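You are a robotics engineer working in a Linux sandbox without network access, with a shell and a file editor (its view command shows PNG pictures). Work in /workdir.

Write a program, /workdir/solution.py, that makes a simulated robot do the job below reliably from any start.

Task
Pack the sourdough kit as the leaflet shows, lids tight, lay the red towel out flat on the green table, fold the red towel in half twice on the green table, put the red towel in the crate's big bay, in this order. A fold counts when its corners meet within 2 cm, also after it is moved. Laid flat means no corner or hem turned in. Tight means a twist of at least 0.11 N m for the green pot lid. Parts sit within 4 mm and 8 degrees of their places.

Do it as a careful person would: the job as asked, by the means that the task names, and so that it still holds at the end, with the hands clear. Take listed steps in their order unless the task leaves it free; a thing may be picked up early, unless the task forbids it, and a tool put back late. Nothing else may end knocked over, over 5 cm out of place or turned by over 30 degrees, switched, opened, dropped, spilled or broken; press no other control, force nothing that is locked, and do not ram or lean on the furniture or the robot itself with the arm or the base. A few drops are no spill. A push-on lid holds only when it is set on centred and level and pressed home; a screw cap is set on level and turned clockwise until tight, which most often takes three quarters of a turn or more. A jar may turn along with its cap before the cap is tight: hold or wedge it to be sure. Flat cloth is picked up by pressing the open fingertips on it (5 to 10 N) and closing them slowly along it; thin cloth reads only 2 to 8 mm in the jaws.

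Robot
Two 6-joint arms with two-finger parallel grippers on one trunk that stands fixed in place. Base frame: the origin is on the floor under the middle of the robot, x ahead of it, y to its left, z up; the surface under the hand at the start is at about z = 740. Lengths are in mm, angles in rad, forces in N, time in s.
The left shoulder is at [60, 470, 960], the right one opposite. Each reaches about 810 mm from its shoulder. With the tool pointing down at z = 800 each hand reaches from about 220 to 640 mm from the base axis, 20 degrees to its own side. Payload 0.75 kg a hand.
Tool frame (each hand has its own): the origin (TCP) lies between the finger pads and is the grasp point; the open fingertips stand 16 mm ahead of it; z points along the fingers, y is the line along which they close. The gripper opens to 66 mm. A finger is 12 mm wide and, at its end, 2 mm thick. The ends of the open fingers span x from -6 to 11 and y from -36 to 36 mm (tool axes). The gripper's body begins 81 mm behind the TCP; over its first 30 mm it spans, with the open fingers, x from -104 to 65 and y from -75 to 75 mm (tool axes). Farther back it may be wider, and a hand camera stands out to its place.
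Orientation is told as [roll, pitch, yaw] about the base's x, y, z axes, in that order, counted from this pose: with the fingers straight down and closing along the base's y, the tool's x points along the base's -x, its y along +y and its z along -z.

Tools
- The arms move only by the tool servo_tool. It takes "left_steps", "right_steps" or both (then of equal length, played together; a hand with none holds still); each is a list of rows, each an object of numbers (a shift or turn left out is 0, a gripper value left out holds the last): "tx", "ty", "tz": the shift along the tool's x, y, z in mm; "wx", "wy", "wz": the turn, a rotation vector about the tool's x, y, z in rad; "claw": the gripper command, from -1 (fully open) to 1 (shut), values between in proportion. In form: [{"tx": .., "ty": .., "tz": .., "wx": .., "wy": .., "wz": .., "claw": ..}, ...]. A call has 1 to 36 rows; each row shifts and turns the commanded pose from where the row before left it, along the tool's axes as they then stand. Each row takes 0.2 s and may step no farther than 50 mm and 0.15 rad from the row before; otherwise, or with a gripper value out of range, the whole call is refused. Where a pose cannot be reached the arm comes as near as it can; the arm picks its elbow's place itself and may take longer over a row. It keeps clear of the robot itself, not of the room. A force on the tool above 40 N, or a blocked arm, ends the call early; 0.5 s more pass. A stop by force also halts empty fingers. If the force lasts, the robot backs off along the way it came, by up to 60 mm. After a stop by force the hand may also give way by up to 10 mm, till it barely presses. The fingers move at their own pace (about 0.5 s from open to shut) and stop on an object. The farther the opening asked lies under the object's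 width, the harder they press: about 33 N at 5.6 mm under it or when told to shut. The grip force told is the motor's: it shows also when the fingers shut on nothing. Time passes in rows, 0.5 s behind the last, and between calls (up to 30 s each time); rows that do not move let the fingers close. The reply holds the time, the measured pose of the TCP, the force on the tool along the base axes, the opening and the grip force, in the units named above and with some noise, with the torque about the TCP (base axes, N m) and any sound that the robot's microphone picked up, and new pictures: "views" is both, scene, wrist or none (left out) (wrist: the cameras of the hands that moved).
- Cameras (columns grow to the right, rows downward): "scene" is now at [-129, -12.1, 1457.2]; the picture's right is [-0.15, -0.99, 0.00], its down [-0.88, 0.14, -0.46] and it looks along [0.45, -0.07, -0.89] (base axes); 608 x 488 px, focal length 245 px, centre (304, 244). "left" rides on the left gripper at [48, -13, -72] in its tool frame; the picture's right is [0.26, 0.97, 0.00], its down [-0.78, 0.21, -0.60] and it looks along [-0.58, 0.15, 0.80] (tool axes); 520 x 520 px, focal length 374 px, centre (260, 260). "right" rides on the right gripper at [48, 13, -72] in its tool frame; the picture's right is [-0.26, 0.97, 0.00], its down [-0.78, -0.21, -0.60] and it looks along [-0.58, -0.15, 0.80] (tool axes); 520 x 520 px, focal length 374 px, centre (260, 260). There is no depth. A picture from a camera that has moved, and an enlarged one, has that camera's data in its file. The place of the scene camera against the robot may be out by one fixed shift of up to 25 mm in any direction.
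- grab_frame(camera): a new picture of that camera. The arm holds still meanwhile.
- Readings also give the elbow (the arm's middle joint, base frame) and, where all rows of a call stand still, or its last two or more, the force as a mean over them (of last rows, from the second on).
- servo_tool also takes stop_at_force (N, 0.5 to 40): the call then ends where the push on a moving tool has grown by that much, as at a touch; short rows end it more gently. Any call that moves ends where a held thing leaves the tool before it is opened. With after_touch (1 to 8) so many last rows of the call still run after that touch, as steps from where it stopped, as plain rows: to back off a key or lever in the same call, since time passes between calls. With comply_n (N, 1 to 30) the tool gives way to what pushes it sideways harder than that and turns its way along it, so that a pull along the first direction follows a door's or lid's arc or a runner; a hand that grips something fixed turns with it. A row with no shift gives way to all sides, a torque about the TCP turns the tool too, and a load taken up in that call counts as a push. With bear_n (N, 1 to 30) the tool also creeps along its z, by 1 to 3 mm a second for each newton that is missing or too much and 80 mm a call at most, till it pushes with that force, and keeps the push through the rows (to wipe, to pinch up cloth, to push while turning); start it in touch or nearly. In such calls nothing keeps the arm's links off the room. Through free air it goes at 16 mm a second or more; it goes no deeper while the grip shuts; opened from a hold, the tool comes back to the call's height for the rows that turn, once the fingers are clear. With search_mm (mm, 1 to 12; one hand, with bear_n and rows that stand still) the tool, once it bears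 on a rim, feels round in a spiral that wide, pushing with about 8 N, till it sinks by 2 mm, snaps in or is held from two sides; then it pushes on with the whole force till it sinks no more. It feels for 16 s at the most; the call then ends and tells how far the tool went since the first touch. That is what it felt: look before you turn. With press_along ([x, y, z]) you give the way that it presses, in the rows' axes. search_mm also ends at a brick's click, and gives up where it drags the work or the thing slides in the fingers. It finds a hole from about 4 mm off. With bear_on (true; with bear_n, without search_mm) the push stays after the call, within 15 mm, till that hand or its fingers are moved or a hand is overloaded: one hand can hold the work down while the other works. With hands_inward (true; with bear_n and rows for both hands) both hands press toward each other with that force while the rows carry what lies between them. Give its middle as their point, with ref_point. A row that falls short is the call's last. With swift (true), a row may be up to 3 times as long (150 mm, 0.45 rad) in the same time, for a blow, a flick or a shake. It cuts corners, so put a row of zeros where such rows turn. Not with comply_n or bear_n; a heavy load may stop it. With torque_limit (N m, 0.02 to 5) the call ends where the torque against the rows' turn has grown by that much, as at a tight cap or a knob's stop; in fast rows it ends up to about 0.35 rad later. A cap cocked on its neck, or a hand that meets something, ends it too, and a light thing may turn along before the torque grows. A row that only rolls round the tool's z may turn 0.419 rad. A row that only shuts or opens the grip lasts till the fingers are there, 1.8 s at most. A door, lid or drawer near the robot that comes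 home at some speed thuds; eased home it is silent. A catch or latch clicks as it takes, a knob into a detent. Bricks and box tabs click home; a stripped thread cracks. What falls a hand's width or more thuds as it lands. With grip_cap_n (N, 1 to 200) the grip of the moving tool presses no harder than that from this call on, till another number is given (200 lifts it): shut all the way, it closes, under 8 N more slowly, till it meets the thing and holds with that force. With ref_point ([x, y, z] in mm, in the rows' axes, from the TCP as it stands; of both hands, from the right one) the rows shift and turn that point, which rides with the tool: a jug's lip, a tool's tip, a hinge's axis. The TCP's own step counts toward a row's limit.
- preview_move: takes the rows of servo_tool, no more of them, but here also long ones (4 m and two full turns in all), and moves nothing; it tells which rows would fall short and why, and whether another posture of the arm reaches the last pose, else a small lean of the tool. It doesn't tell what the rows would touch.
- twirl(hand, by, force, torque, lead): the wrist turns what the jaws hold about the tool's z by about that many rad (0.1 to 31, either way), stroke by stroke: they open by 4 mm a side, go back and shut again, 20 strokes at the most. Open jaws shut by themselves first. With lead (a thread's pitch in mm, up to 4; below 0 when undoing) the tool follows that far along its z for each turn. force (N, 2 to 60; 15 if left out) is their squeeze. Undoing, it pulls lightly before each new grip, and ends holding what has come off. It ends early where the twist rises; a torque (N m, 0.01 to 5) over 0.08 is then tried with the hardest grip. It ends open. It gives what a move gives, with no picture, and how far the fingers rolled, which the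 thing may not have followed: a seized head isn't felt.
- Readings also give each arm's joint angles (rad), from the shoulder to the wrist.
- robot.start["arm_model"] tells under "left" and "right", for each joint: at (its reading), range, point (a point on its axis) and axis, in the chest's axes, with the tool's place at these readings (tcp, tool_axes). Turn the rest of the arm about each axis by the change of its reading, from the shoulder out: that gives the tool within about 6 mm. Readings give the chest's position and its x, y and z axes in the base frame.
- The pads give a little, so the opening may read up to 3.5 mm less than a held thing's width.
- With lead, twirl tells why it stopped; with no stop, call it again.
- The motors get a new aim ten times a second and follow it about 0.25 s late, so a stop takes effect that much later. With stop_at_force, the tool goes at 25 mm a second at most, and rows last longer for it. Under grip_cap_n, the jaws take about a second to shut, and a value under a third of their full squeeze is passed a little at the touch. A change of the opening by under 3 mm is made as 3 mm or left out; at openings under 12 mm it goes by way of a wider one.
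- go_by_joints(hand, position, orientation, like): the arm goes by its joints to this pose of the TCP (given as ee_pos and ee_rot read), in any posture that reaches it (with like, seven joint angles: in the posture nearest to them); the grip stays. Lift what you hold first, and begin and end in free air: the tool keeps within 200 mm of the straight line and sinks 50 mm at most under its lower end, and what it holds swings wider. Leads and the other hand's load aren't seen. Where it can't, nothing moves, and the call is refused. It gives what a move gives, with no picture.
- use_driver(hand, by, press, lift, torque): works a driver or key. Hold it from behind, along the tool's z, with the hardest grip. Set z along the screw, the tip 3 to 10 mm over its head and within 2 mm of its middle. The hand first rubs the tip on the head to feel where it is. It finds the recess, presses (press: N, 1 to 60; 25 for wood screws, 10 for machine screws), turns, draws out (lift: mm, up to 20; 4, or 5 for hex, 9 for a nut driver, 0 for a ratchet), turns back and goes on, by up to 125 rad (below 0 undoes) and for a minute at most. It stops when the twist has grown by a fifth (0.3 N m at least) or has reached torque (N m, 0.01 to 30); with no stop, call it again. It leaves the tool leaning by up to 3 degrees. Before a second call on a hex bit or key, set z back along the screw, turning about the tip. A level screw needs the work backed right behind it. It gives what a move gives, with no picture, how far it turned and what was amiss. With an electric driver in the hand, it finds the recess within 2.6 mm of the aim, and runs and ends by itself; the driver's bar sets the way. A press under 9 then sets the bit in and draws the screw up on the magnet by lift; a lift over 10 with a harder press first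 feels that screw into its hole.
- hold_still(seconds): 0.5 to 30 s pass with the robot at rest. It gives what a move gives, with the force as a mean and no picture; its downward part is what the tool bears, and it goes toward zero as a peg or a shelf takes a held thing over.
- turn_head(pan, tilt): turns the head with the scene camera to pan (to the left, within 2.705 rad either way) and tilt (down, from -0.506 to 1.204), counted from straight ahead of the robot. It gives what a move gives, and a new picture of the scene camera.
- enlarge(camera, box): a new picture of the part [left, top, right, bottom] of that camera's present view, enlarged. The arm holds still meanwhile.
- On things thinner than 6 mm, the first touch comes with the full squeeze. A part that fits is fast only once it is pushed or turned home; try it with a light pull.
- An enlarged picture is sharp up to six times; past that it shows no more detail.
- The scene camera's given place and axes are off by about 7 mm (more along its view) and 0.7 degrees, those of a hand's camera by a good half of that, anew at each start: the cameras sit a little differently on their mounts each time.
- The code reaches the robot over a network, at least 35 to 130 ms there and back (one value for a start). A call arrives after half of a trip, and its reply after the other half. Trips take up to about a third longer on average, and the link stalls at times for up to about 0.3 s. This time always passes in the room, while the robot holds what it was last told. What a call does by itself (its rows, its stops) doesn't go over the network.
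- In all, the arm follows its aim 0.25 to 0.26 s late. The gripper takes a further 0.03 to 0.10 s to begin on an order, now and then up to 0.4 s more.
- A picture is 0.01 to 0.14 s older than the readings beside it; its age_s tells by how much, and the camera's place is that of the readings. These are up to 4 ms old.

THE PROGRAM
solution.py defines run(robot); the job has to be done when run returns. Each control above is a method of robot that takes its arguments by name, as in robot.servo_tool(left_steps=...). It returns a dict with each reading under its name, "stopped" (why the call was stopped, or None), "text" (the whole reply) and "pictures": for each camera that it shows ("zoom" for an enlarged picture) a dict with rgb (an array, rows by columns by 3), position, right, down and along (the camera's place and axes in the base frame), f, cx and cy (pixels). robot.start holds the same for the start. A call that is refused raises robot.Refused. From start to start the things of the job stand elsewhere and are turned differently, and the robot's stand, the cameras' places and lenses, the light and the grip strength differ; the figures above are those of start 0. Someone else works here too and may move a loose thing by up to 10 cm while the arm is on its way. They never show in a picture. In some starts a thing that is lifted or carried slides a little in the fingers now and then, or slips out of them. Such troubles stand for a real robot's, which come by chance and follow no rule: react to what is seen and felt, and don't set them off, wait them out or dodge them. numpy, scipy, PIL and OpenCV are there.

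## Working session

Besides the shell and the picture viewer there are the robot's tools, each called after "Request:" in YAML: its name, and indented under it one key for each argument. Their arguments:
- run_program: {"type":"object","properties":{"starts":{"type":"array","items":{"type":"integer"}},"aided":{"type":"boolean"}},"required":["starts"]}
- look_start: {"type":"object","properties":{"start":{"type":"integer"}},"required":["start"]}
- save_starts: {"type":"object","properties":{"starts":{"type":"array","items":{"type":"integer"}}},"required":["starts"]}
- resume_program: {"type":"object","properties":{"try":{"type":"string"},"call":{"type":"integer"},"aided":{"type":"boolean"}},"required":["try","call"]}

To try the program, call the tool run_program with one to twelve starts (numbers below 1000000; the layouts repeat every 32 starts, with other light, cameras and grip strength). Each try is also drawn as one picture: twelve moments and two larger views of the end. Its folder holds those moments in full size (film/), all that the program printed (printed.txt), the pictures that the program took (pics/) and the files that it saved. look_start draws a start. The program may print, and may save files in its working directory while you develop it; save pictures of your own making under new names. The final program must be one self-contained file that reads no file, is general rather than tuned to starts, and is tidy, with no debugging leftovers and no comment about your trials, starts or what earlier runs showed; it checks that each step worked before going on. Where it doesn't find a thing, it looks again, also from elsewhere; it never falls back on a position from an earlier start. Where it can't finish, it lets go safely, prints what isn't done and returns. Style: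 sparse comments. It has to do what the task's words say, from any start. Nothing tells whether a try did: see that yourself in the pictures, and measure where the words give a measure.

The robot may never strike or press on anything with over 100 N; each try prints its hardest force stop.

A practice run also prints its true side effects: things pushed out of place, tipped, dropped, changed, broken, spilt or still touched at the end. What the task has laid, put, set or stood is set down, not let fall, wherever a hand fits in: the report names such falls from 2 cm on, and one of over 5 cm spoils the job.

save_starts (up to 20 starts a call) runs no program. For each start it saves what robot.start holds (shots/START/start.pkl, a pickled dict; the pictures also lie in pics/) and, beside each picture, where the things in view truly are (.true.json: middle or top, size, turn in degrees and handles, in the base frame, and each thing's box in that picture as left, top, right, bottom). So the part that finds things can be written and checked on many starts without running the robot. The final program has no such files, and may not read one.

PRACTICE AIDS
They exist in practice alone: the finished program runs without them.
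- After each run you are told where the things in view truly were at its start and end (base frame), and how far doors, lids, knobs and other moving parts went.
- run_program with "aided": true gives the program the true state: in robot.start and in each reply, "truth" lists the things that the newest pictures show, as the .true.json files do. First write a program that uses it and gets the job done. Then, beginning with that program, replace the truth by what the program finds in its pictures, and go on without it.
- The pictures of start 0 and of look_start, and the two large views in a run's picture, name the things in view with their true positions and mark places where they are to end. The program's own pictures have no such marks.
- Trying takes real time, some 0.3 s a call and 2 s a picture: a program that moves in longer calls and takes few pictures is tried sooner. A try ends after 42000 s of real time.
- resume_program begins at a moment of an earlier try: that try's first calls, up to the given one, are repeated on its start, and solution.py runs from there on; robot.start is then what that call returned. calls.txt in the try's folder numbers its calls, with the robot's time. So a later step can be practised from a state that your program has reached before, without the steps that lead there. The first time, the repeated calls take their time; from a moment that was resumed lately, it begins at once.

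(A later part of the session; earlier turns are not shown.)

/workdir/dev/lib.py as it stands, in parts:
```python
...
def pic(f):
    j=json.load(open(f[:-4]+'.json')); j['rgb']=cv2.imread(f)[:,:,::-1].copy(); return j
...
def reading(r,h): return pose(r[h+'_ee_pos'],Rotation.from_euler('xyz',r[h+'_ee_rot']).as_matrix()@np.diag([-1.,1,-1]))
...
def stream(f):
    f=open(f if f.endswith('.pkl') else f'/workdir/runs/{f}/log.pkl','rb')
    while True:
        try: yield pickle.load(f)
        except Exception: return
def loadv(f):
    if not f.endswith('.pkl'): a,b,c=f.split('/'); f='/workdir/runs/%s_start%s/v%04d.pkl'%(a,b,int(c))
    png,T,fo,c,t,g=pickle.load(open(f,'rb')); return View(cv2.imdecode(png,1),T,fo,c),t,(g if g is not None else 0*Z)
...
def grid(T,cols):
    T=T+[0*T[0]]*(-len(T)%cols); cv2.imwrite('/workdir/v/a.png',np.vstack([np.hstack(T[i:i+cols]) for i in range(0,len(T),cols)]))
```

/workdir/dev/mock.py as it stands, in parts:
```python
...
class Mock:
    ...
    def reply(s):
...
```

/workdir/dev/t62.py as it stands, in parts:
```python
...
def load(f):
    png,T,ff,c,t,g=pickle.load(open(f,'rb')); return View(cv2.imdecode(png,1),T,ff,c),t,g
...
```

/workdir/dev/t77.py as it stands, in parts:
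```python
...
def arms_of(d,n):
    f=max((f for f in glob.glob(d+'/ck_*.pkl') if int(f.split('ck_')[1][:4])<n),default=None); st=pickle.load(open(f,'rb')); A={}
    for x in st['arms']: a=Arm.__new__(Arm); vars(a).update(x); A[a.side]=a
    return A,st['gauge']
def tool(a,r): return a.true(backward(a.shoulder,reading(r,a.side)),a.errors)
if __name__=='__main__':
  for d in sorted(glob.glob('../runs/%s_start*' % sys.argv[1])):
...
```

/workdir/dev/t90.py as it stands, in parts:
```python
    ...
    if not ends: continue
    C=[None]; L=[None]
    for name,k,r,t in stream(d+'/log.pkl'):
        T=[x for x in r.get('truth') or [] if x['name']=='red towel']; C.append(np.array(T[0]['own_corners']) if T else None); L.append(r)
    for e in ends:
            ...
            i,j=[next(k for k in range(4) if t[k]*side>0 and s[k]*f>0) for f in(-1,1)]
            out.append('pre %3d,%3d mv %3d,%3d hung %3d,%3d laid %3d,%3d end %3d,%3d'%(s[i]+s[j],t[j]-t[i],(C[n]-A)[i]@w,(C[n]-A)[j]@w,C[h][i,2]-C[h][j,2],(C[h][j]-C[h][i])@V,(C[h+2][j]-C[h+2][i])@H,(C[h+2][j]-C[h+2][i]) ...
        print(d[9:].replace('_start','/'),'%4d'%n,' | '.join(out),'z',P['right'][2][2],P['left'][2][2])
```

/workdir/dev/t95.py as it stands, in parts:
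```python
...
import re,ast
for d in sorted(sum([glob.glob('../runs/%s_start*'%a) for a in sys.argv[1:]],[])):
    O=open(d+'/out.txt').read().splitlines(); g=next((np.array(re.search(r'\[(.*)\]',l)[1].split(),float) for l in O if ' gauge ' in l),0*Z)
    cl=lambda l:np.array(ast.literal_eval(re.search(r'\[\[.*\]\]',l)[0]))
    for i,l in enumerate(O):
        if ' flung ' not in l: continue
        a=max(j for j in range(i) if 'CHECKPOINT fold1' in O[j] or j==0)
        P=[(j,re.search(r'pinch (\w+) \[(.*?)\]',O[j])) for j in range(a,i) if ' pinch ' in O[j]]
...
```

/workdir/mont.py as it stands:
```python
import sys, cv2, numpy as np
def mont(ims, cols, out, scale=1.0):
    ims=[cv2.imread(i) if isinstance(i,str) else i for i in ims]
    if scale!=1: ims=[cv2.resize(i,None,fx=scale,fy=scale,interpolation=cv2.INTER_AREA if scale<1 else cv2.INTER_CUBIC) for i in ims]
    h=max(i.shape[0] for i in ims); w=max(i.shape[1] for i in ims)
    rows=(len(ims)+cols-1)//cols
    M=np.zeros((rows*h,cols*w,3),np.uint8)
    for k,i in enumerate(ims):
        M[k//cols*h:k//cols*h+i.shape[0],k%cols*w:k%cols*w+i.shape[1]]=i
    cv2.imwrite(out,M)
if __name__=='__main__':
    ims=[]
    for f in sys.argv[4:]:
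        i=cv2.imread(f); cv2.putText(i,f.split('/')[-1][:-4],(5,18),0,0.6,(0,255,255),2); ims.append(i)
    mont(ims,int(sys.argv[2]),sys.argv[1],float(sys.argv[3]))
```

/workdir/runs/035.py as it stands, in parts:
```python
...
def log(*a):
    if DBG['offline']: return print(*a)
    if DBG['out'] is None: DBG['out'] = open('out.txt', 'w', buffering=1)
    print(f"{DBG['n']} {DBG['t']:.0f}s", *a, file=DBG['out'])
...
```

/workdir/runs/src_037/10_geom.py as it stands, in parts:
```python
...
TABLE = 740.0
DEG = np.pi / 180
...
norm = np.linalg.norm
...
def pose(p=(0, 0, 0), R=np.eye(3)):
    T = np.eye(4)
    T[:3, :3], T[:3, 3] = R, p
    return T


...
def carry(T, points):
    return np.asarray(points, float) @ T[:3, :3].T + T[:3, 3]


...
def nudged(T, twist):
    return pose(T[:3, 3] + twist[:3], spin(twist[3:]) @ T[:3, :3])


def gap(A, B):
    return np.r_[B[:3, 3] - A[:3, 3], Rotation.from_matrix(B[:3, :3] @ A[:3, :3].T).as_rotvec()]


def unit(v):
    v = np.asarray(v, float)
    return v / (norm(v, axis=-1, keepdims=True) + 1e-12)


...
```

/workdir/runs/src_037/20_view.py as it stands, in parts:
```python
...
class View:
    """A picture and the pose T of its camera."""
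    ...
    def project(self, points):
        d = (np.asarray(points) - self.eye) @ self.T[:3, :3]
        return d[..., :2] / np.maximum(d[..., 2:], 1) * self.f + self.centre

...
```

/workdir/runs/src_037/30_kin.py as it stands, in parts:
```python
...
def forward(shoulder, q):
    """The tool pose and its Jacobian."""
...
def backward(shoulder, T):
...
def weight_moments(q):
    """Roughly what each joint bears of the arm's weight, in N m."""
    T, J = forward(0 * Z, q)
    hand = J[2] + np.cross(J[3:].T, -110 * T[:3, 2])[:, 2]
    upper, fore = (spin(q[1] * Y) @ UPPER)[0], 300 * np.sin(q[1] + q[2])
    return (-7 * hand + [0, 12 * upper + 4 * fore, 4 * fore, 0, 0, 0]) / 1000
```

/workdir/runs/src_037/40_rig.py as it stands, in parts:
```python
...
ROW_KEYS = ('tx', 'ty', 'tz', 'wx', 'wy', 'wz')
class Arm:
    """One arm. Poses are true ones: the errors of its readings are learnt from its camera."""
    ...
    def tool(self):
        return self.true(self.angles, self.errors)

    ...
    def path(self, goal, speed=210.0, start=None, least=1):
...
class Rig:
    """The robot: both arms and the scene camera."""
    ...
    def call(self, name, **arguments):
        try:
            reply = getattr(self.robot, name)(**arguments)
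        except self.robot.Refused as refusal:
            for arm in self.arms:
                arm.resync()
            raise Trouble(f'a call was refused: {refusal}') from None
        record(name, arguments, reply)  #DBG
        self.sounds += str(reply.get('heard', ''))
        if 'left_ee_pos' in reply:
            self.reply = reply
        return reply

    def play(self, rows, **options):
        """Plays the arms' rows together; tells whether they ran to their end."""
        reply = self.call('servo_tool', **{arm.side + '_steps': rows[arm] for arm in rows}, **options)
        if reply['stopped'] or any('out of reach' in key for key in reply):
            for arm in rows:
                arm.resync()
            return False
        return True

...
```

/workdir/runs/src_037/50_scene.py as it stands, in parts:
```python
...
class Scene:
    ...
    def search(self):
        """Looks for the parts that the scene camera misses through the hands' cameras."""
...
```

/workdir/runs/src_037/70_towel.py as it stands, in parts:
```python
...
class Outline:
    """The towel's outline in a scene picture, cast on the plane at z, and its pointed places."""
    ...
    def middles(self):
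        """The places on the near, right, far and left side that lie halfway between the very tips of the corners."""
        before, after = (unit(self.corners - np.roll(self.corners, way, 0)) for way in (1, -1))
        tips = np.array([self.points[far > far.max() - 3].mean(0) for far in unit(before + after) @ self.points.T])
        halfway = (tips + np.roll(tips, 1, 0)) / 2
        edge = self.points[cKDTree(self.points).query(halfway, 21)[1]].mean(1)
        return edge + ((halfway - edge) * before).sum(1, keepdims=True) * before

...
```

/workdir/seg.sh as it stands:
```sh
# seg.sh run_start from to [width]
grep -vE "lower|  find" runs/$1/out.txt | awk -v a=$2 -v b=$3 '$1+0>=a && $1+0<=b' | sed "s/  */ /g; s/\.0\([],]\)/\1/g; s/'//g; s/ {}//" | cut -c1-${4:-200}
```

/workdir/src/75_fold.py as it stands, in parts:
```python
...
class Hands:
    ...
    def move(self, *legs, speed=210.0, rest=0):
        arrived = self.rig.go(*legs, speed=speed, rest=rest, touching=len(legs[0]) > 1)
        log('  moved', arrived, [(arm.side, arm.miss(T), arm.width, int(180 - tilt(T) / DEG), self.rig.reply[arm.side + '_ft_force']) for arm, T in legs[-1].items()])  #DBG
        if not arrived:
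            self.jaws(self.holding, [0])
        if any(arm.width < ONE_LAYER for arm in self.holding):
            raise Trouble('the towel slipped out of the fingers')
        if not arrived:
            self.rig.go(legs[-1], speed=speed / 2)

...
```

```bash
cd /workdir; grep -n "gauge" src/*.py | cut -c1-160; for s in 64 65 68 72 74 75 78 79 83; do echo -n "$s: "; grep " gauge " runs/037_start$s/out.txt | sed 's/.*gauge//' | tr '\n' ' '; echo; done; cd dev; export OMP_NUM_THREADS=1; python3 - <<'E'
from lib import *
# picture corners vs true corners on flat towels
for f in ['037/64/980','037/65/847','037/68/1024','037/72/895','037/74/928','037/75/1410','037/78/897','037/79/999','037/83/845']:
    v,t,g=loadv(f); o=Outline(v); C=np.array(t['own_corners']); print(f,g,(o.middles().mean(0)-C.mean(0))[:2])
E
```

```text
src/50_scene.py:340:        gauge(self)  #DBG
src/90_run.py:39:        gauge(scene)  #DBG
64:  [-19.6   1.1   0. ]  [-4.8  2.6 -0.1] 
65:  [-12.  -14.8  -0. ]  [-4.7  1.2 -0.9] 
68:  [10.9  2.2 -0. ]  [ 1.8  1.9 -0.1] 
72:  [ -1.6 -10.2  -0. ]  [ 0.2  1.  -0.1] 
74:  [ 3.5  6.7 -0. ]  [-2.6 -2.  -0.1] 
75:  [-21.9 -12.9   0. ]  [-0.4  0.5 -0.2] 
78:  [-1.2  4.7 -0. ]  [ 1.4  1.2 -0.3] 
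79:  [-11.7   0.6   0. ]  [ 1.4 -0.3 -0.4] 
83:  [ 5.3 -3.1 -0. ]  [-5.6 -2.1 -0.5] 
037/64/980 [-4.77  2.62 -0.14] [-5.23  3.18]
037/65/847 [-4.73  1.24 -0.91] [-7.37  3.01]
037/68/1024 [ 1.76  1.86 -0.14] [1.68 1.16]
037/72/895 [ 0.21  1.01 -0.07] [ 1.53 -0.02]
037/74/928 [-2.58 -2.   -0.12] [-1.71 -1.87]
037/75/1410 [-0.35  0.49 -0.2 ] [-0.21 -0.76]
037/78/897 [ 1.37  1.19 -0.34] [2.24 1.02]
037/79/999 [ 1.35 -0.29 -0.35] [1.34 1.26]
037/83/845 [-5.57 -2.1  -0.48] [-5.72 -1.72]
```

```bash
cd /workdir; ls -d runs/037_start64/*/ ; ls runs/037_start64/pics | wc -l; ls runs/037_start64/pics | tail -4; df -h . | tail -1; sed -n 270,288p src/75_fold.py; cd dev; export OMP_NUM_THREADS=1; python3 - <<'E'
from lib import *
for s in (64,65,68,72,74,75,78,79,83):
    st=pickle.load(open(sorted(glob.glob('../runs/037_start%d/ck_*flat.pkl'%s))[0],'rb'))
    print(s,st['gauge'][:2],*[(a['errors'][6:8].round(1),np.sqrt(np.diag(a['doubt']))[6:8].round(1)) for a in st['arms']])
E
```

```text
runs/037_start64/film/
runs/037_start64/pics/
838
998_zoom.json
998_zoom.png
999_zoom.json
999_zoom.png
/dev/vda        252G   15G   67G  18% /

class Folder:
    """Works in a lane of the table to the left of the crate; its origin is the middle of the flat towel's near hem."""

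    def __init__(self, rig, scene):
        self.rig, self.scene, self.hands = rig, scene, Hands(rig, scene)
        self.folded = False  # its own corners then lie at the far left

    @property
    def origin(self):
        crate = carry(self.scene.crate.T, CRATE_CORNERS)[:, 1].max()
        return np.array([max(self.scene.table.foot[0] - 340, 268), np.clip(crate + 245, 30, 120), TABLE])

    def picture(self):
        lane = self.origin + [[-25, -400, 0], [-25, 400, 0], [480, 0, 0]]
        return self.rig.overview(np.vstack([lane, GRID[self.scene.towel > 0]]), 1040)

    def look(self, height=2):
        return Outline(self.picture(), TABLE + height)
64 [-4.77  2.62] (array([-4. ,  0.5]), array([0.6, 0.5])) (array([3.8, 0.6]), array([0.6, 0.5]))
65 [-4.73  1.24] (array([-1.8,  4.2]), array([0.6, 0.5])) (array([-0. , -2.4]), array([0.8, 0.7]))
68 [1.76 1.86] (array([ 6.9, -0.6]), array([0.5, 0.4])) (array([-8.1,  1.6]), array([0.6, 0.6]))
72 [0.21 1.01] (array([-6.5,  3.4]), array([0.7, 0.6])) (array([ 3.8, -1.9]), array([0.6, 0.6]))
74 [-2.58 -2.  ] (array([2.7, 0.4]), array([0.6, 0.5])) (array([-3.3, -1.2]), array([0.5, 0.5]))
75 [-0.35  0.49] (array([-3. ,  1.7]), array([0.7, 0.5])) (array([ 0.7, -2. ]), array([0.8, 0.8]))
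78 [1.37 1.19] (array([0.1, 0.8]), array([0.5, 0.4])) (array([-1. , -1.8]), array([0.6, 0.7]))
79 [ 1.35 -0.29] (array([2.7, 1.4]), array([0.7, 0.6])) (array([-1.8, -2.5]), array([0.5, 0.5]))
83 [-5.57 -2.1 ] (array([ 2.2, -1.3]), array([0.5, 0.5])) (array([-3. , -0.4]), array([0.5, 0.6]))
```

```bash
cd /workdir/dev; export OMP_NUM_THREADS=1; cat > t96.py <<'E'
# fingertips of the model over the scene picture before a two-handed pinch
from lib import *
import re
def arms_at(d,n):
    cks=[f for f in sorted(glob.glob(d+'/ck_*.pkl')) if int(f.split('ck_')[1][:4])<=n]; st=pickle.load(open(cks[-1],'rb'))
    rig=Rig.__new__(Rig)
    for i,e in enumerate(stream(d+'/log.pkl'),1):
        if 'left_ee_pos' in e[2]: rig.reply=e[2]
        if i>=n: break
    rig.arms=[Arm.__new__(Arm),Arm.__new__(Arm)]
    for a,dd in zip(rig.arms,st['arms']): vars(a).update(dd,rig=rig,load=None)
    return rig,st
if __name__=='__main__':
  T=[]
  for s in sys.argv[2:]:
    d='../runs/037_start'+s; O=open(d+'/out.txt').read().splitlines()
    a=next(i for i,l in enumerate(O) if 'CHECKPOINT '+sys.argv[1] in l); n=int(next(l for l in O[a:] if ' pinch ' in l).split()[0])
    zs=[k for k in range(n-6,n) if os.path.exists(d+'/pics/%03d_zoom.png'%k)][-2:]; rig,st=arms_at(d,zs[-1])
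    P=[pic(d+'/pics/%03d_zoom.png'%k) for k in zs]; v=View(np.hstack([p['rgb'] for p in P]),st['head'][0],P[0]['f'],(P[0]['cx'],P[0]['cy']))
    for arm in rig.arms:
        c=np.int32(v.project(arm.tip)); h=40; k=3
        I=cv2.resize(np.uint8(np.clip(v.rgb[c[1]-h:c[1]+h,c[0]-h:c[0]+h,::-1]*150/v.light,0,255)),None,fx=k,fy=k,interpolation=cv2.INTER_CUBIC)
        for side in(-1,1):
            C=np.array([[x,side*(arm.width/2+y),15.7-dd] for dd in(0,22) for x in(8.4+.196*dd,-1.6-.353*dd) for y in(.095*dd,1.65+.445*dd)])
            u=((v.project(carry(arm.tool,C))-c+h+.5)*k-.5); cv2.polylines(I,[cv2.convexHull(np.int32(u*16))],True,(255,255,0),1,cv2.LINE_AA,4)
        cv2.putText(I,s+arm.side[0],(2,14),0,.5,(255,255,255),1); T.append(I)
  grid(T,6)
E
python3 t96.py flat 64 65 83 68 72 79 && echo ok
```

```text
ok
```

View /workdir/v/a.png

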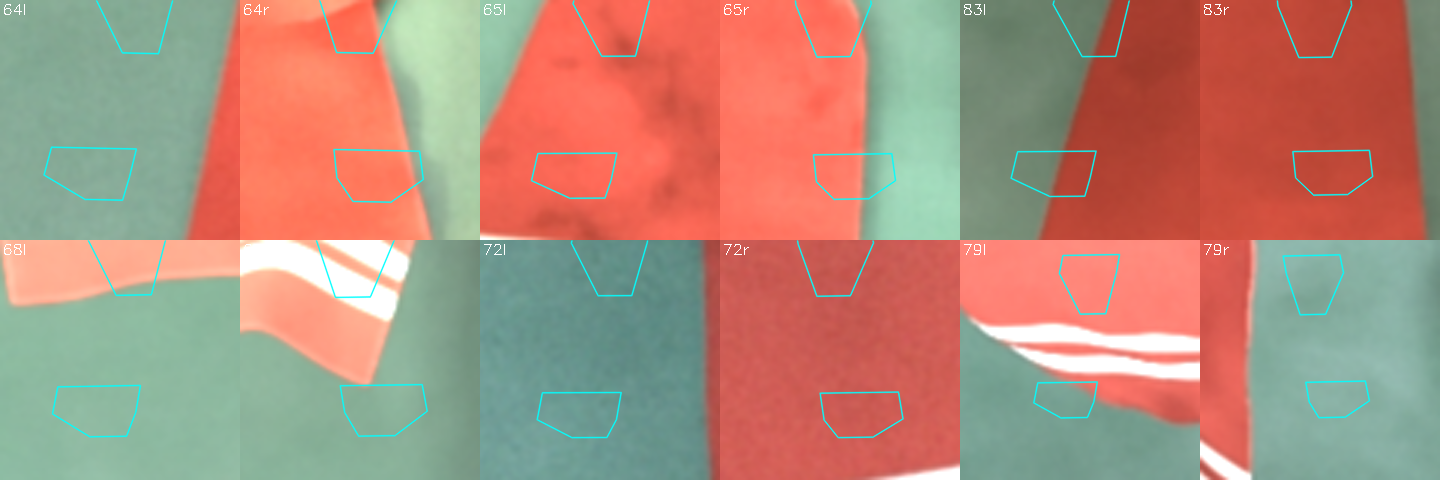

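```bash
cd /workdir/dev; export OMP_NUM_THREADS=1; python3 - <<'E'
import re
s=open('t96.py').read()
s=s.replace("zs=[k for k in range(n-6,n) if os.path.exists(d+'/pics/%03d_zoom.png'%k)][-2:];","M=zooms(d); zs=[k for k in M if k<n][-2:];").replace("pic(d+'/pics/%03d_zoom.png'%k)","pic(M[k])")
s=s.replace("if __name__","""def zooms(d):
    F=sorted(glob.glob(d+'/pics/*_zoom.png'),key=lambda f:int(os.path.basename(f).split('_')[0])); N=[i for i,e in enumerate(stream(d+'/log.pkl'),1) if e[0]=='enlarge']
    assert abs(len(F)-len(N))<2,(len(F),len(N))
    return dict(zip(N,F))
if __name__""")
open('t96.py','w').write(s)
E
python3 t96.py flat 64 65 83 68 72 79 && echo ok
```

```text
ok
```

View /workdir/v/a.png

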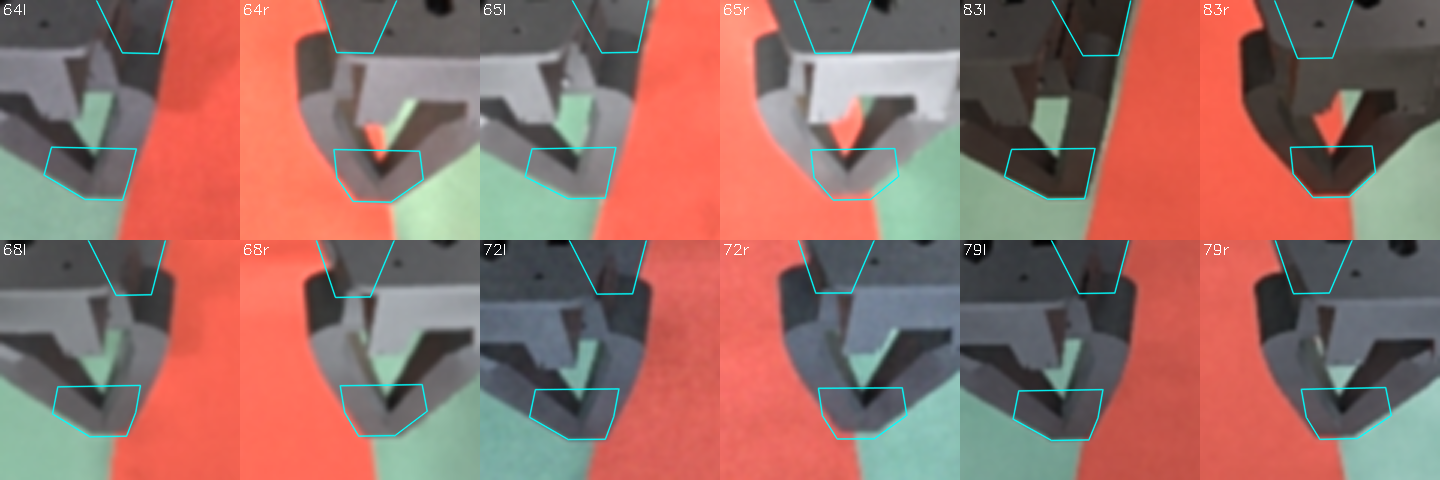

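```bash
cd /workdir/dev; export OMP_NUM_THREADS=1; cat > t97.py <<'E'
# fold 2: where each hand bore at the first gather, relative to the true middle of each layer
from lib import *
import re,ast
for d in sorted(sum([glob.glob('../runs/%s_start*'%a) for a in sys.argv[1:]],[])):
    O=open(d+'/out.txt').read().splitlines(); cl=lambda l:np.array(ast.literal_eval(re.search(r'\[\[.*\]\]',l)[0])); L=None
    for a,l in enumerate(O):
        if 'CHECKPOINT fold1' not in l: continue
        j=next((j for j in range(a,len(O)) if ' pinch ' in O[j]),None)
        if j is None: continue
        L=L or [None]+list(stream(d+'/log.pkl')); n=int(O[j].split()[0]); st=pickle.load(open(d+'/ck_%04d_fold1.pkl'%int(l.split()[0]),'rb'))
        A=cl([x for x in O[:j] if 'CLOTH' in x][-1])+st['gauge']; rig=Rig.__new__(Rig); out=[]
        for dd in st['arms']:
            arm=Arm.__new__(Arm); vars(arm).update(dd,rig=rig); rig.reply=L[n-1][2]; p=arm.tip; F=rig.reply[arm.side+'_ft_force'][2]; roll=np.arcsin(arm.tool[2,1])/DEG; o=[]
            for i,k in sorted(((0,3),(1,2)),key=lambda h:A[list(h),2].mean()):
                if A[i,1]<A[k,1]: i,k=k,i
                w=unit((A[k]-A[i])*(1,1,0)); o.append('%3.0f,%3.0f'%((p-(A[i]+A[k])/2)@w,-(p-A[i])@np.cross(Z,w)))
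            rig.reply=L[n][2]; q=arm.tip; w0=arm.width; rig.reply=L[n+1][2]
            out.append('%s z%.1f F%2.0f roll%4.1f mv%4.1f,%4.1f w %.1f>%.1f'%(' '.join(o),p[2]-TABLE,F,roll,(q-p)@w,q[2]-p[2],w0,arm.width))
        print(d[9:].replace('_start','/'),n,O[j].split()[-2:],' | '.join(out))
E
python3 t97.py 035 036 037
```

```text
35/0 371 ['50.0', '20']   3, 13   5, 20 z4.1 F20 roll-0.4 mv 2.4,-0.1 w 7.9>4.0 |   6,148   7,154 z3.9 F20 roll-0.1 mv-1.1, 0.4 w 8.3>3.6
35/2 336 ['50.0', '20']   3, 13   4, 18 z2.5 F20 roll-0.1 mv 0.0, 0.3 w 4.6>3.5 |   5,148   7,152 z3.1 F21 roll-0.0 mv 0.0, 0.3 w 8.1>3.5
35/3 277 ['50.0', '20']  -1,-321  12,-230 z3.3 F18 roll 0.0 mv 1.3, 0.3 w 6.1>3.2 | -110,-239 -76,-126 z3.7 F20 roll-0.1 mv 1.7, 0.4 w 7.9>3.2
35/4 367 ['50.0', '20']   6, 17   4, 20 z3.3 F19 roll 0.2 mv 2.5, 0.1 w 8.5>4.0 |   6,156   4,159 z4.9 F19 roll-0.1 mv-0.7,-0.0 w 8.1>3.4
35/6 308 ['50.0', '20']  27,-233  29,-300 z4.6 F20 roll-0.2 mv 0.9,-0.0 w 8.8>2.8 | -58,-132 -84,-230 z5.6 F21 roll-0.0 mv 0.9, 0.1 w 8.4>3.6
35/7 426 ['50.0', '20']  -9, 21   2, 18 z4.4 F22 roll-0.1 mv 3.4, 0.1 w 7.9>3.6 |  -2,162   5,159 z7.1 F21 roll-0.2 mv 1.7, 0.4 w 8.2>2.6
35/9 290 ['8.4', '20'] -13,-313   2,-219 z2.9 F 9 roll-0.1 mv-0.1,-0.0 w 2.9>49.4 | -126,-231 -90,-115 z9.1 F15 roll 0.5 mv-0.3, 0.2 w 3.6>49.9
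37/64 1024 ['50.0', '20']   7, 13   4, 19 z2.8 F20 roll 0.1 mv 0.3,-0.0 w 6.5>3.8 |   4,152   3,158 z4.0 F21 roll 0.0 mv-1.9, 0.1 w 7.2>5.3
37/65 1214 ['50.0', '20']   3, 15   7, 16 z3.2 F20 roll-0.3 mv 1.2, 0.1 w 5.3>3.4 |   5,149   9,151 z4.0 F20 roll 0.0 mv-1.2, 0.3 w 3.6>3.6
37/68 1399 ['50.0', '20']   3, 14   5, 19 z3.1 F20 roll-0.6 mv 2.6, 0.0 w 5.4>4.5 |   4,149   8,154 z4.6 F22 roll-0.1 mv-1.8, 0.3 w 3.5>3.5
37/74 976 ['8.6', '20']   8, 13   7, 18 z4.1 F11 roll 0.2 mv 0.3,-0.1 w 1.9>2.2 |   7,149   8,154 z5.2 F11 roll 0.7 mv 0.0, 0.0 w 3.8>3.8
37/78 938 ['50.0', '20']   4, 19   9, 16 z2.9 F19 roll 0.0 mv 2.2, 0.8 w 4.2>4.2 |   6,161   7,158 z4.4 F19 roll-0.2 mv-1.3, 0.2 w 6.8>3.0
37/79 1042 ['25.1', '20']  11, 21   2, 15 z4.1 F12 roll 0.2 mv 0.2,-0.1 w 2.2>2.2 |  11,161   6,155 z5.0 F12 roll 0.5 mv 0.0, 0.2 w 0.0>0.0
37/79 1348 ['17.6', '20']   7, 17   6, 18 z3.9 F11 roll-0.2 mv 0.5,-0.1 w 7.4>2.1 |   4,152   9,154 z4.7 F13 roll 0.3 mv-0.7, 0.2 w 2.2>2.0
37/83 888 ['34.6', '20']   8, 23   2, 17 z3.9 F10 roll-0.0 mv 0.1,-0.3 w 2.3>2.3 |   8,165   9,159 z5.2 F13 roll 0.3 mv 0.0,-0.0 w 1.9>1.9
```

```bash
cd /workdir; bash seg.sh 037_start74 970 977 220 | grep -E "!|pinch"; bash seg.sh 037_start79 1036 1043 220 | grep -E "!|pinch"; bash seg.sh 037_start83 882 889 220 | grep -E "!|pinch"; cd dev; export OMP_NUM_THREADS=1; python3 - <<'E'
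from lib import *
for s,a,b in ((74,972,977),(79,1036,1043),(83,883,889),(64,1022,1025)):
  for i,e in enumerate(stream('037_start%d'%s),1):
    if a<=i<=b and e[0]=='servo_tool':
        r=e[2]; print(s,i,len(e[1]['right_steps']),r['time_s'],*[(r[h+'_ee_pos'][2],r[h+'_ft_force'],r[h+'_grip_width'],r[h+'_grip_force']) for h in('left','right')])
    if i>b: break
E
```

```text
974 1339s ! servo_tool {stopped: stopped in row 5 (right hand): the held thing left the tool; the commanded pose is now the measured one}
976 1342s pinch left [510.2 158.6 742. ] lean 17 [ 1.4 -0.9 2. ] 1.9 8.6 20
976 1342s pinch right [388.9 98.4 742. ] lean 33 [0.1 1.2 3.3] 3.8 8.6 20
1040 1396s ! servo_tool {stopped: stopped in row 3 (left hand): the held thing left the tool; the commanded pose is now the measured one}
1042 1404s pinch left [501. 155.4 742. ] lean 17 [-0.3 -1.1 2. ] 2.2 25.1 20
1042 1404s pinch right [376.7 92.9 742. ] lean 33 [ 1.3 -0.3 3.2] 0.0 25.1 20
886 1200s ! servo_tool {stopped: stopped in row 2 (left hand): the held thing left the tool; the commanded pose is now the measured one}
888 1214s pinch left [506.2 151.9 742. ] lean 17 [-0.3 0.9 1.6] 2.3 34.6 20
888 1214s pinch right [378.5 92.5 742. ] lean 33 [1.4 1.7 3.2] 1.9 34.6 20
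74 972 5 1333.5 (790.1, [2.6, -1.0, 1.4], 50.0, 0.0) (791.2, [-5.1, -13.4, 2.3], 50.2, 0.0)
74 973 10 1336.1 (756.1, [2.3, 0.5, 20.7], 49.7, 0.1) (758.2, [-4.6, -9.3, 21.5], 50.2, 0.0)
74 974 6 1339.0 (757.0, [-1.2, 0.5, 4.2], 7.0, 5.0) (758.5, [-2.2, -4.9, 1.5], 8.6, 1.5)
74 975 7 1341.0 (756.4, [-4.8, 3.8, 11.2], 8.4, 0.1) (758.5, [-0.5, 2.2, 10.6], 8.4, 0.3)
74 976 1 1341.8 (756.3, [-0.7, 2.0, 12.7], 1.9, 26.8) (758.5, [-3.0, -4.3, 12.3], 3.8, 26.7)
74 977 4 1343.2 (776.8, [11.0, -6.6, -3.7], 2.2, 26.7) (781.9, [2.0, 6.0, -3.5], 3.8, 27.5)
79 1038 5 1390.8 (792.8, [8.8, -5.5, -0.6], 50.0, 0.0) (794.8, [-5.2, -10.7, 1.7], 50.5, 0.0)
79 1039 9 1393.8 (759.7, [3.0, 0.5, 19.8], 49.6, 0.1) (760.6, [-3.5, -7.8, 19.3], 49.6, 0.2)
79 1040 6 1395.7 (760.4, [8.4, -6.4, 2.4], 25.1, 0.5) (761.3, [-1.5, -4.0, 1.8], 24.8, 0.4)
79 1041 6 1397.6 (760.1, [4.2, -3.1, 12.3], 25.1, 0.0) (760.7, [-1.6, -2.8, 11.8], 24.8, 0.0)
79 1042 3 1403.8 (760.0, [2.6, -2.0, 12.2], 2.2, 32.1) (760.9, [-1.4, -4.0, 13.0], 0.0, 16.2)
79 1043 4 1405.2 (778.3, [3.6, -1.9, -4.2], 2.2, 31.9) (782.1, [2.1, 3.2, -4.6], 0.0, 15.5)
83 884 5 1195.7 (790.0, [-7.0, 4.0, 1.0], 50.2, 0.0) (790.9, [-3.6, -7.0, 2.6], 49.8, 0.1)
83 885 10 1198.3 (758.2, [-8.6, 6.4, 19.1], 49.8, 0.1) (759.2, [-5.1, -8.1, 22.4], 49.8, 0.1)
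83 886 6 1199.8 (759.4, [8.8, -5.4, 2.6], 34.6, 0.0) (760.1, [-1.2, -3.0, 2.6], 33.8, 0.1)
83 887 7 1202.3 (759.1, [-0.5, 1.2, 9.5], 32.7, 0.0) (759.7, [-2.8, -3.8, 12.9], 33.1, 0.4)
83 888 4 1213.6 (758.8, [-8.4, 4.7, 10.6], 2.3, 27.6) (759.7, [0.0, 0.9, 11.5], 1.9, 9.4)
83 889 4 1215.0 (778.3, [5.8, -2.6, -3.5], 2.3, 27.8) (782.8, [5.5, 12.0, -4.8], 1.9, 9.3)
64 1022 4 1357.0 (800.8, [-7.2, 4.8, 2.0], 49.8, 0.2) (795.2, [-4.5, -10.6, 1.7], 50.5, 0.1)
64 1023 10 1359.6 (763.0, [-5.7, 4.1, 20.5], 49.8, 0.2) (764.1, [-2.6, -5.4, 20.9], 50.2, 0.0)
64 1024 6 1366.4 (763.0, [-7.3, 5.5, 21.7], 6.5, 11.3) (764.2, [-2.6, -5.8, 19.3], 7.2, 10.6)
64 1025 4 1367.8 (772.1, [6.4, -3.5, -4.5], 3.8, 33.1) (770.8, [5.6, 13.6, -5.0], 5.3, 5.1)
```

```bash
cd /workdir/dev; export OMP_NUM_THREADS=1; cat > t98.py <<'E'
# after a stop: where the command was, relative to the reading and to the sag-compensated reading
from lib import *
for d in sorted(sum([glob.glob('../runs/%s_start*'%a) for a in sys.argv[1:]],[])):
    if 'stopped' not in open(d+'/out.txt').read(): continue
    L=[e for e in stream(d+'/log.pkl')]
    for i,e in enumerate(L):
        if not e[2].get('stopped'): continue
        for h,sh in (('left',[60,470,960.]),('right',[60,-470,960.])):
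            if h+'_steps' not in e[1]: continue
            sh=np.array(sh); comp=lambda T:(lambda q:forward(sh,q-2.9*weight_moments(q)/1000)[0])(backward(sh,T))
            R0=reading(e[2],h); D=pose(); est=[]
            for f in L[i+1:i+40]:
                if f[2].get('stopped') or any('out of reach' in k for k in f[2]): break
                if f[0]!='servo_tool' or h+'_steps' not in f[1]: continue
                for r in f[1][h+'_steps']: D=D@nudged(pose(),np.array([r.get(k,0.) for k in ROW_KEYS]))
                T=reading(f[2],h)
                if T[2,3]>800: est.append((comp(T)[:3,3]-(R0@D)[:3,3],gap(R0@D,comp(T))[3:]/DEG)); break
            if est: print(d[9:].replace('_start','/'),i+1,h[0],e[2]['stopped'][15:52].replace(' hand',''),'z%d'%R0[2,3],'F',np.int32(e[2][h+'_ft_force']),'cmd-read',est[0][0].round(0),est[0][1].round(1),'sag',gap(R0,comp(R0))[:3].round(0),(gap(R0,comp(R0))[3:]/DEG).round(1))
E
python3 t98.py 037 036 035 | sed 's/  */ /g; s/\. / /g; s/\.\]/]/g' | awk 'NR<=44' | cut -c1-170
```

```text
35/11 550 l 5 (left): the held thing left th z756 F [ 1 -1 3] cmd-read [-2 -3 2] [-0.7 -0.2 -0.5] sag [ 6 -4 13] [-0.9 -1.5 -0 ]
35/11 550 r 5 (left): the held thing left th z756 F [7 5 1] cmd-read [-2 3 2] [0.5 0 0.4] sag [ 6 5 16] [ 1.2 -1.5 0 ]
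35/13 48 l 8 (left): the held thing left th z906 F [-4 4 0] cmd-read [ 3 -3 16] [-1.5 -1.6 -0 ] sag [ 3 -3 16] [-1.3 -1.3 -0 ]
35/7 466 r 5 (right): the force on the tool z761 F [4 3 3] cmd-read [-2 5 6] [ 0.5 -0.8 0.5] sag [ 5 5 18] [ 1.4 -1.4 -0 ]
35/7 487 r 17 (right): the held thing left z768 F [-2 0 0] cmd-read [-1 2 -0] [ 0.1 -0.2 0.2] sag [ 6 -0 9] [-0 -1.4 -0 ]
35/8 230 l 1 (left): the held thing left th z1172 F [ 3 -1 1] cmd-read [ 5 -5 6] [-0.6 -0.9 0 ] sag [-3 2 10] [-0.9 -1.2 0 ]
35/8 230 r 1 (left): the held thing left th z1174 F [4 4 4] cmd-read [-2 -0 3] [ 0.2 -0.1 0.2] sag [-2 -2 12] [ 1 -1.2 -0 ]
35/9 288 l 2 (right): the held thing left t z766 F [ 9 -4 2] cmd-read [-3 -3 4] [ 0 0.1 -0.8] sag [ 6 -3 15] [-0.9 -1.6 0 ]
35/9 288 r 2 (right): the held thing left t z761 F [-1 -4 2] cmd-read [ 4 -4 7] [ 0.9 0.3 -0.8] sag [ 3 7 20] [ 1.9 -0.8 0 ]
37/64 205 r 8 (right): the held thing left t z835 F [-2 -1 0] cmd-read [ 6 3 11] [ 0.9 -1.8 -0 ] sag [ 5 3 11] [ 0.8 -1.4 0 ]
37/64 282 r 11 (right): the held thing left z867 F [-1 0 -1] cmd-read [-0 5 0] [ 1 -1.2 0.4] sag [ 3 3 13] [ 1.1 -1.2 0 ]
37/72 1186 l 5 (left): the held thing left th z757 F [ 0 -1 2] cmd-read [-3 -6 3] [-0.6 -0.4 -0.7] sag [ 6 -4 12] [-0.9 -1.3 -0 ]
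37/72 1186 r 5 (left): the held thing left th z756 F [-1 0 1] cmd-read [-7 5 3] [ 0.9 -0.4 0.8] sag [ 5 5 13] [ 1.1 -1.3 0 ]
37/74 397 r 4 (right): the held thing left t z836 F [0 1 0] cmd-read [ 3 4 10] [ 1.1 -1 -0 ] sag [ 3 4 10] [ 1.1 -1 -0 ]
37/74 936 l 5 (right): the held thing left t z756 F [-2 1 2] cmd-read [-1 -1 2] [-0.2 -0.4 -0.1] sag [ 6 -3 10] [-0.7 -1.3 -0 ]
37/74 936 r 5 (right): the held thing left t z757 F [-3 -4 2] cmd-read [-2 3 3] [ 0.6 -0.2 0.3] sag [ 5 5 16] [ 1.3 -1.4 -0 ]
37/74 986 l 4 (left): the held thing left th z756 F [0 0 3] cmd-read [-2 -5 1] [-0.2 -0.2 -0.7] sag [ 6 -4 16] [-1 -1.6 0 ]
37/74 1373 l 5 (left): the held thing left th z756 F [0 0 3] cmd-read [-2 -1 1] [-0.4 -0.1 -0.3] sag [ 6 -3 10] [-0.8 -1.3 -0 ]
37/74 1373 r 5 (left): the held thing left th z757 F [-3 -3 2] cmd-read [-2 0 6] [ 0.8 -0.7 0.2] sag [ 5 5 15] [ 1.3 -1.3 -0 ]
37/74 1462 l 1 (left): the held thing left th z1170 F [-2 1 -1] cmd-read [-3 2 9] [-0.7 -1.2 0 ] sag [-3 2 9] [-0.7 -1.2 0 ]
37/74 1462 r 1 (left): the held thing left th z1163 F [-5 -6 -5] cmd-read [-2 -2 13] [ 1.2 -1.1 -0 ] sag [-2 -2 13] [ 1.2 -1.1 -0 ]
37/75 160 r 12 (right): the held thing left z866 F [0 0 0] cmd-read [-1 1 -5] [ 1.2 -0.7 0.3] sag [ 4 2 13] [ 0.9 -1.5 0 ]
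37/75 963 l 1 (left): the force on the tool z777 F [0 0 5] cmd-read [ 1 -0 -1] [ 0.1 0.1 -0.3] sag [5 0 5] [ 0.1 -1 -0 ]
37/78 970 r 4 (right): the held thing left t z767 F [-1 -1 0] cmd-read [ 4 -1 3] [ 0.5 -0.2 -0.6] sag [ 3 7 17] [ 1.8 -0.8 0 ]
37/78 989 r 4 (right): the held thing left t z768 F [ 0 -3 1] cmd-read [ 4 -1 2] [ 0.5 -0.3 -0.6] sag [ 3 7 17] [ 1.8 -0.8 0 ]
37/79 1040 l 3 (left): the held thing left th z760 F [ 8 -6 2] cmd-read [ 0 -2 3] [-0.2 -0.2 -0.5] sag [ 6 -4 16] [-1 -1.6 0 ]
37/79 1040 r 3 (left): the held thing left th z761 F [-1 -4 1] cmd-read [4 3 9] [ 1.3 -0.1 -0.1] sag [ 3 7 20] [ 1.8 -0.8 0 ]
37/79 1072 l 5 (left): the held thing left th z760 F [10 -6 2] cmd-read [-4 -8 6] [-0.1 -0.4 -0.6] sag [ 6 -4 16] [-1 -1.6 0 ]
37/79 1072 r 5 (left): the held thing left th z760 F [-1 -3 2] cmd-read [ 3 -2 7] [ 1.2 -0.5 -0.5] sag [ 3 7 20] [ 1.8 -0.9 0 ]
37/79 1354 l 4 (right): the held thing left t z771 F [ 7 -3 0] cmd-read [-2 -2 4] [-0.3 0.1 -0.8] sag [ 6 -4 16] [-1 -1.6 0 ]
37/79 1354 r 4 (right): the held thing left t z770 F [-2 -8 1] cmd-read [4 4 9] [ 1.5 -0.5 -0.1] sag [ 3 7 20] [ 1.9 -0.8 0 ]
```

```bash
cd /workdir/dev; export OMP_NUM_THREADS=1; cat > t98.py <<'E'
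from lib import *
for spec in sys.argv[1:]:
    a,b,n=spec.split('/'); i=int(n)-1; L=[]
    for e in stream('%s_start%s'%(a,b)):
        L.append(e)
        if len(L)>i+30: break
    e=L[i]
    for h,sh in (('left',[60,470,960.]),('right',[60,-470,960.])):
        if h+'_steps' not in e[1]: continue
        sh=np.array(sh); comp=lambda T:(lambda q:forward(sh,q-2.9*weight_moments(q)/1000)[0])(backward(sh,T))
        R0=reading(e[2],h); D=pose(); est=[]; path=rows=0
        for f in L[i+1:]:
            if f[2].get('stopped') or len(est)>7: break
            if f[0]!='servo_tool' or h+'_steps' not in f[1]: continue
            for r in f[1][h+'_steps']: w=np.array([r.get(k,0.) for k in ROW_KEYS]); D=D@nudged(pose(),w); path+=norm(w[:3]); rows+=1
            T=reading(f[2],h); est.append('(p%d d%d r%d t%.0f F%d: %d)'%(path,norm(D[:3,3]),rows,f[2]['time_s']-e[2]['time_s'],f[2][h+'_ft_force'][2],comp(T)[2,3]-(R0@D)[2,3]))
        print(spec,h[0],'sag %d'%gap(R0,comp(R0))[2],*est)
E
python3 t98.py 037/74/974 037/79/1040 037/72/1186 037/74/936 037/78/970 037/64/205 037/74/397 037/75/963 035/7/466; grep -h -m1 -A1 "held thing left" ../runs/037_start74/printed.txt | cut -c1-600; python3 - <<'E'
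from lib import *
for i,e in enumerate(stream('037_start74'),1):
    if i in(974,975): print([l[:200] for l in e[2]['text'].splitlines() if not l.startswith(('left','right','chest','head','truth'))])
    if i>975: break
E
```

```text
037/74/974 l sag 16 (p74 d20 r7 t2 F11: 32) (p74 d20 r8 t3 F12: 32) (p125 d31 r12 t4 F-3: 5) (p178 d22 r17 t6 F14: 35) (p178 d22 r21 t8 F15: 35) (p266 d35 r27 t9 F23: 46) (p266 d35 r33 t16 F19: 46) (p322 d20 r37 t18 F-3: 7)
037/74/974 r sag 20 (p93 d32 r7 t2 F10: 47) (p93 d32 r8 t3 F12: 47) (p158 d35 r12 t4 F-3: 8)
037/79/1040 l sag 15 (p73 d18 r6 t2 F12: 32) (p73 d18 r9 t8 F12: 31) (p123 d31 r13 t10 F-4: 2) (p172 d18 r19 t11 F10: 32) (p172 d18 r23 t13 F11: 32) (p258 d30 r30 t15 F21: 43) (p258 d30 r36 t18 F18: 43) (p312 d23 r40 t20 F-4: 5)
037/79/1040 r sag 19 (p90 d30 r6 t2 F11: 45) (p90 d30 r9 t8 F13: 45) (p156 d36 r13 t10 F-4: 4) (p221 d29 r19 t11 F12: 44) (p221 d29 r23 t13 F12: 45) (p332 d48 r30 t15 F22: 61) (p332 d48 r36 t18 F22: 62) (p403 d22 r40 t20 F-6: 8)
037/72/1186 l sag 11 (p56 d5 r5 t2 F2: 17) (p56 d5 r7 t3 F3: 16) (p92 d32 r11 t4 F-4: 1) (p293 d227 r19 t7 F-3: 2) (p919 d309 r42 t12 F-2: 9) (p1141 d252 r73 t19 F-1: 10) (p1204 d216 r79 t20 F2: 15) (p1462 d156 r95 t24 F0: 7)
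037/72/1186 r sag 13 (p58 d2 r5 t2 F2: 19) (p58 d2 r7 t3 F2: 18) (p94 d32 r11 t4 F-4: 2) (p296 d230 r19 t7 F-3: 2) (p933 d310 r42 t12 F-3: 8) (p1290 d295 r73 t19 F1: 25) (p1349 d282 r79 t20 F-1: 23) (p1616 d91 r95 t24 F-2: 5)
037/74/936 l sag 10 (p49 d4 r5 t2 F1: 15) (p49 d4 r7 t3 F1: 14) (p80 d26 r11 t5 F-4: 1) (p284 d228 r19 t7 F-4: 1) (p948 d328 r46 t14 F-2: 3) (p1176 d230 r74 t20 F-1: 9) (p1240 d186 r80 t22 F1: 12) (p1498 d155 r93 t25 F0: 6)
037/74/936 r sag 15 (p63 d4 r5 t2 F2: 22) (p63 d4 r7 t3 F1: 19) (p106 d38 r11 t5 F-5: 1) (p307 d229 r19 t7 F-2: 3) (p966 d326 r46 t14 F-3: 8) (p1321 d267 r74 t20 F-2: 22) (p1381 d244 r80 t22 F0: 24) (p1632 d35 r93 t25 F-4: 10)
037/78/970 r sag 16 (p0 d0 r1 t1 F0: 16) (p88 d86 r6 t3 F-4: 2) (p829 d705 r29 t8 F-1: -4) (p829 d705 r30 t11 F-2: -4) (p1562 d48 r50 t16 F1: 25) (p1582 d34 r51 t16 F1: 24) (p1633 d40 r59 t19 F14: 36) (p1665 d23 r70 t22 F9: 33)
037/64/205 r sag 11 (p0 d0 r2 t1 F0: 10) (p60 d59 r6 t3 F-4: 1) (p521 d460 r20 t6 F-2: -3) (p521 d460 r21 t11 F-3: -1) (p1016 d105 r38 t15 F0: 11) (p1052 d115 r46 t18 F2: 15) (p1057 d117 r47 t19 F2: 14) (p1062 d118 r48 t20 F2: 13)
037/74/397 r sag 10 (p0 d0 r2 t1 F0: 10) (p58 d57 r6 t3 F-4: 0) (p567 d505 r21 t6 F-1: 0) (p567 d505 r22 t11 F0: 0) (p1135 d73 r42 t16 F2: 16) (p1147 d83 r46 t17 F3: 16) (p1167 d91 r48 t18 F1: 16) (p1172 d93 r49 t19 F1: 15)
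037/75/963 l sag 4 (p0 d0 r2 t2 F0: 4) (p50 d49 r6 t3 F-3: 0) (p303 d268 r17 t6 F-4: -1) (p303 d268 r18 t12 F-3: 0) (p883 d354 r37 t16 F2: 11) (p912 d352 r42 t18 F13: 17) (p965 d354 r47 t19 F12: 18) (p1157 d395 r58 t22 F-3: -5)
035/7/466 r sag 17 (p78 d19 r8 t2 F3: 25) (p95 d33 r14 t4 F2: 22) (p136 d55 r15 t5 F-2: 6) (p136 d55 r16 t6 F-3: 9) (p200 d104 r21 t8 F-2: 5) (p878 d648 r43 t13 F-1: -7) (p878 d648 r44 t14 F-2: -7) (p1552 d53 r63 t18 F2: 24)
['time_s: 1339.0', 'stopped in row 5 (right hand): the held thing left the tool; the commanded pose is now the measured one']
['time_s: 1341.0']
```

```bash
cd /workdir/dev; export OMP_NUM_THREADS=1; python3 - <<'E'
s=open('t90.py').read()
s=s.replace("    C=[None]; L=[None]\n","    C=[None]; L=[None]; g=([0*Z]+[np.array(re.search(r'\\[(.*)\\]',l)[1].split(),float) for l in O if ' gauge ' in l])[-1]\n").replace("np.array(T[0]['own_corners']) if T","np.array(T[0]['own_corners'])+g if T")
s=s.replace("'pre %3d,%3d mv %3d,%3d hung %3d,%3d laid %3d,%3d end %3d,%3d'","'%3d,%3d mv %3d,%3d h %3d,%3d l %3d,%3d e %3d,%3d'").replace(",'z',P['right'][2][2],P['left'][2][2])",",'STOP'*any(L[i].get('stopped') is not None for i in range(n-3,n)),'rej'*any(l.startswith('%d '%e) and 'uneven' in l for l in O))")
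open('t90.py','w').write(s)
E
python3 t90.py 031 032 035 036; grep -h -A8 "def halve" ../runs/src_035/75_fold.py ../runs/src_032/75_fold.py | grep "np.array" | cut -c1-170
```

```text
31/34 1058  -9,  0 mv  17,-14 h  -6, -4 l  12,  0 e  12,  0 |  -3, -5 mv  15,-16 h   2, -1 l  10,  0 e  10,  1  
31/44  791  -6,  4 mv  16,-17 h  -5, -3 l   4,  0 e   4,  0 |  -8, -1 mv  15,-13 h  -4, -3 l  14, -1 e  16,  0  
31/48 1023  -1,  9 mv  19,-11 h -10,  0 l   0, -1 e   0,  0 |  -6,  5 mv  16,-16 h  -1,  0 l   7,  0 e   6,  0  
31/48 1524  -1,  4 mv  21,-16 h  -6,-13 l  19,-11 e  19,-11 |  -4,-12 mv  21, -8 h  24,-18 l  49,-17 e  48,-16  rej
31/50  975  -5,  2 mv  19,-14 h  -5, -2 l   4,  2 e   3,  1 |  -8, -3 mv  17,-16 h  -3, -4 l   4,  0 e   4, -2  
31/53  867  -6,  9 mv  11,-11 h  -9,  1 l   7,  6 e   4,  5 | -10,  1 mv  18,-19 h  -4,  5 l  -1,  4 e   0,  4  
31/55  888  -4,  3 mv  15,-15 h -11,  1 l   2,  2 e   1,  1 |  -7,  0 mv  19,-15 h   3,  0 l   3, -1 e   4,  0  
31/61 1536  -4,  9 mv  31,-13 h  -2, 19 l  11, 20 e  11, 19 |  -5,  3 mv  20,-23 h -13, 15 l  -8, 17 e  -9, 17  rej
32/10  205 -11,  5 mv  19,-13 h -14,  1 l   0,  5 e   0,  5 | -19,  6 mv  19,-19 h -13, 12 l  -7, 10 e  -8, 11  
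32/19  368 -13, -6 mv  22,-39 h -24, -8 l -29,-13 e -27,-12 | -22,-17 mv  25,-20 h -37,-20 l -32,-21 e -33,-18  
32/25  353  -9, 11 mv  22,-18 h -12,  6 l  14,  8 e  14,  8 |  -8,  0 mv  19,-14 h   3,  3 l   4,  2 e   9, 13  
32/42  313 -11, -1 mv  20,-15 h  -7, -2 l   7, -1 e   8,  0 | -10,-11 mv  18,-18 h  -1, -7 l   2, -5 e   2, -4  
32/57  255  -9, 11 mv  21,-13 h  -8, 10 l   8,  6 e   8,  4 | -13,  0 mv  21,-17 h   0, 22 l  16,-13 e  19, -9  
35/0  337  -8,  2 mv  17,-18 h -18,  0 l   8,  4 e   8,  3 | -11,  0 mv  21,-15 h  -2,  0 l   4,  0 e   4,  0  
35/2  302 -10,  4 mv  16,-16 h -10,  2 l   3,  3 e   3,  3 |  -9,  1 mv  18,-18 h  -1,  0 l   5, -1 e   4, -1  
35/4  333 -12, -1 mv  20,-13 h  -9,  0 l   3,  0 e   3,  0 | -11, -3 mv  19,-14 h  -3, -4 l   3, -4 e   2, -3  
35/7  392 -15, 11 mv  21,-13 h  -9, 10 l   4, 13 e   2, 14 | -13,  4 mv  24,-22 h -19,  3 l -10,  9 e  -9,  8  
35/8  455 -10, -2 mv  10,-23 h -38,-16 l  25,-14 e  25,-14 | -21,-26 mv  16,-19 h -13,-29 l  18,-15 e   0,-14  rej
            return np.array([left - (margins[0] + deeper) * along, right + margins[1] * along]) + offset * np.cross(along, Z)
            return np.array([left - (margins[0] + deeper) * along, right + margins[1] * along]) + offset * np.cross(along, Z)
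```

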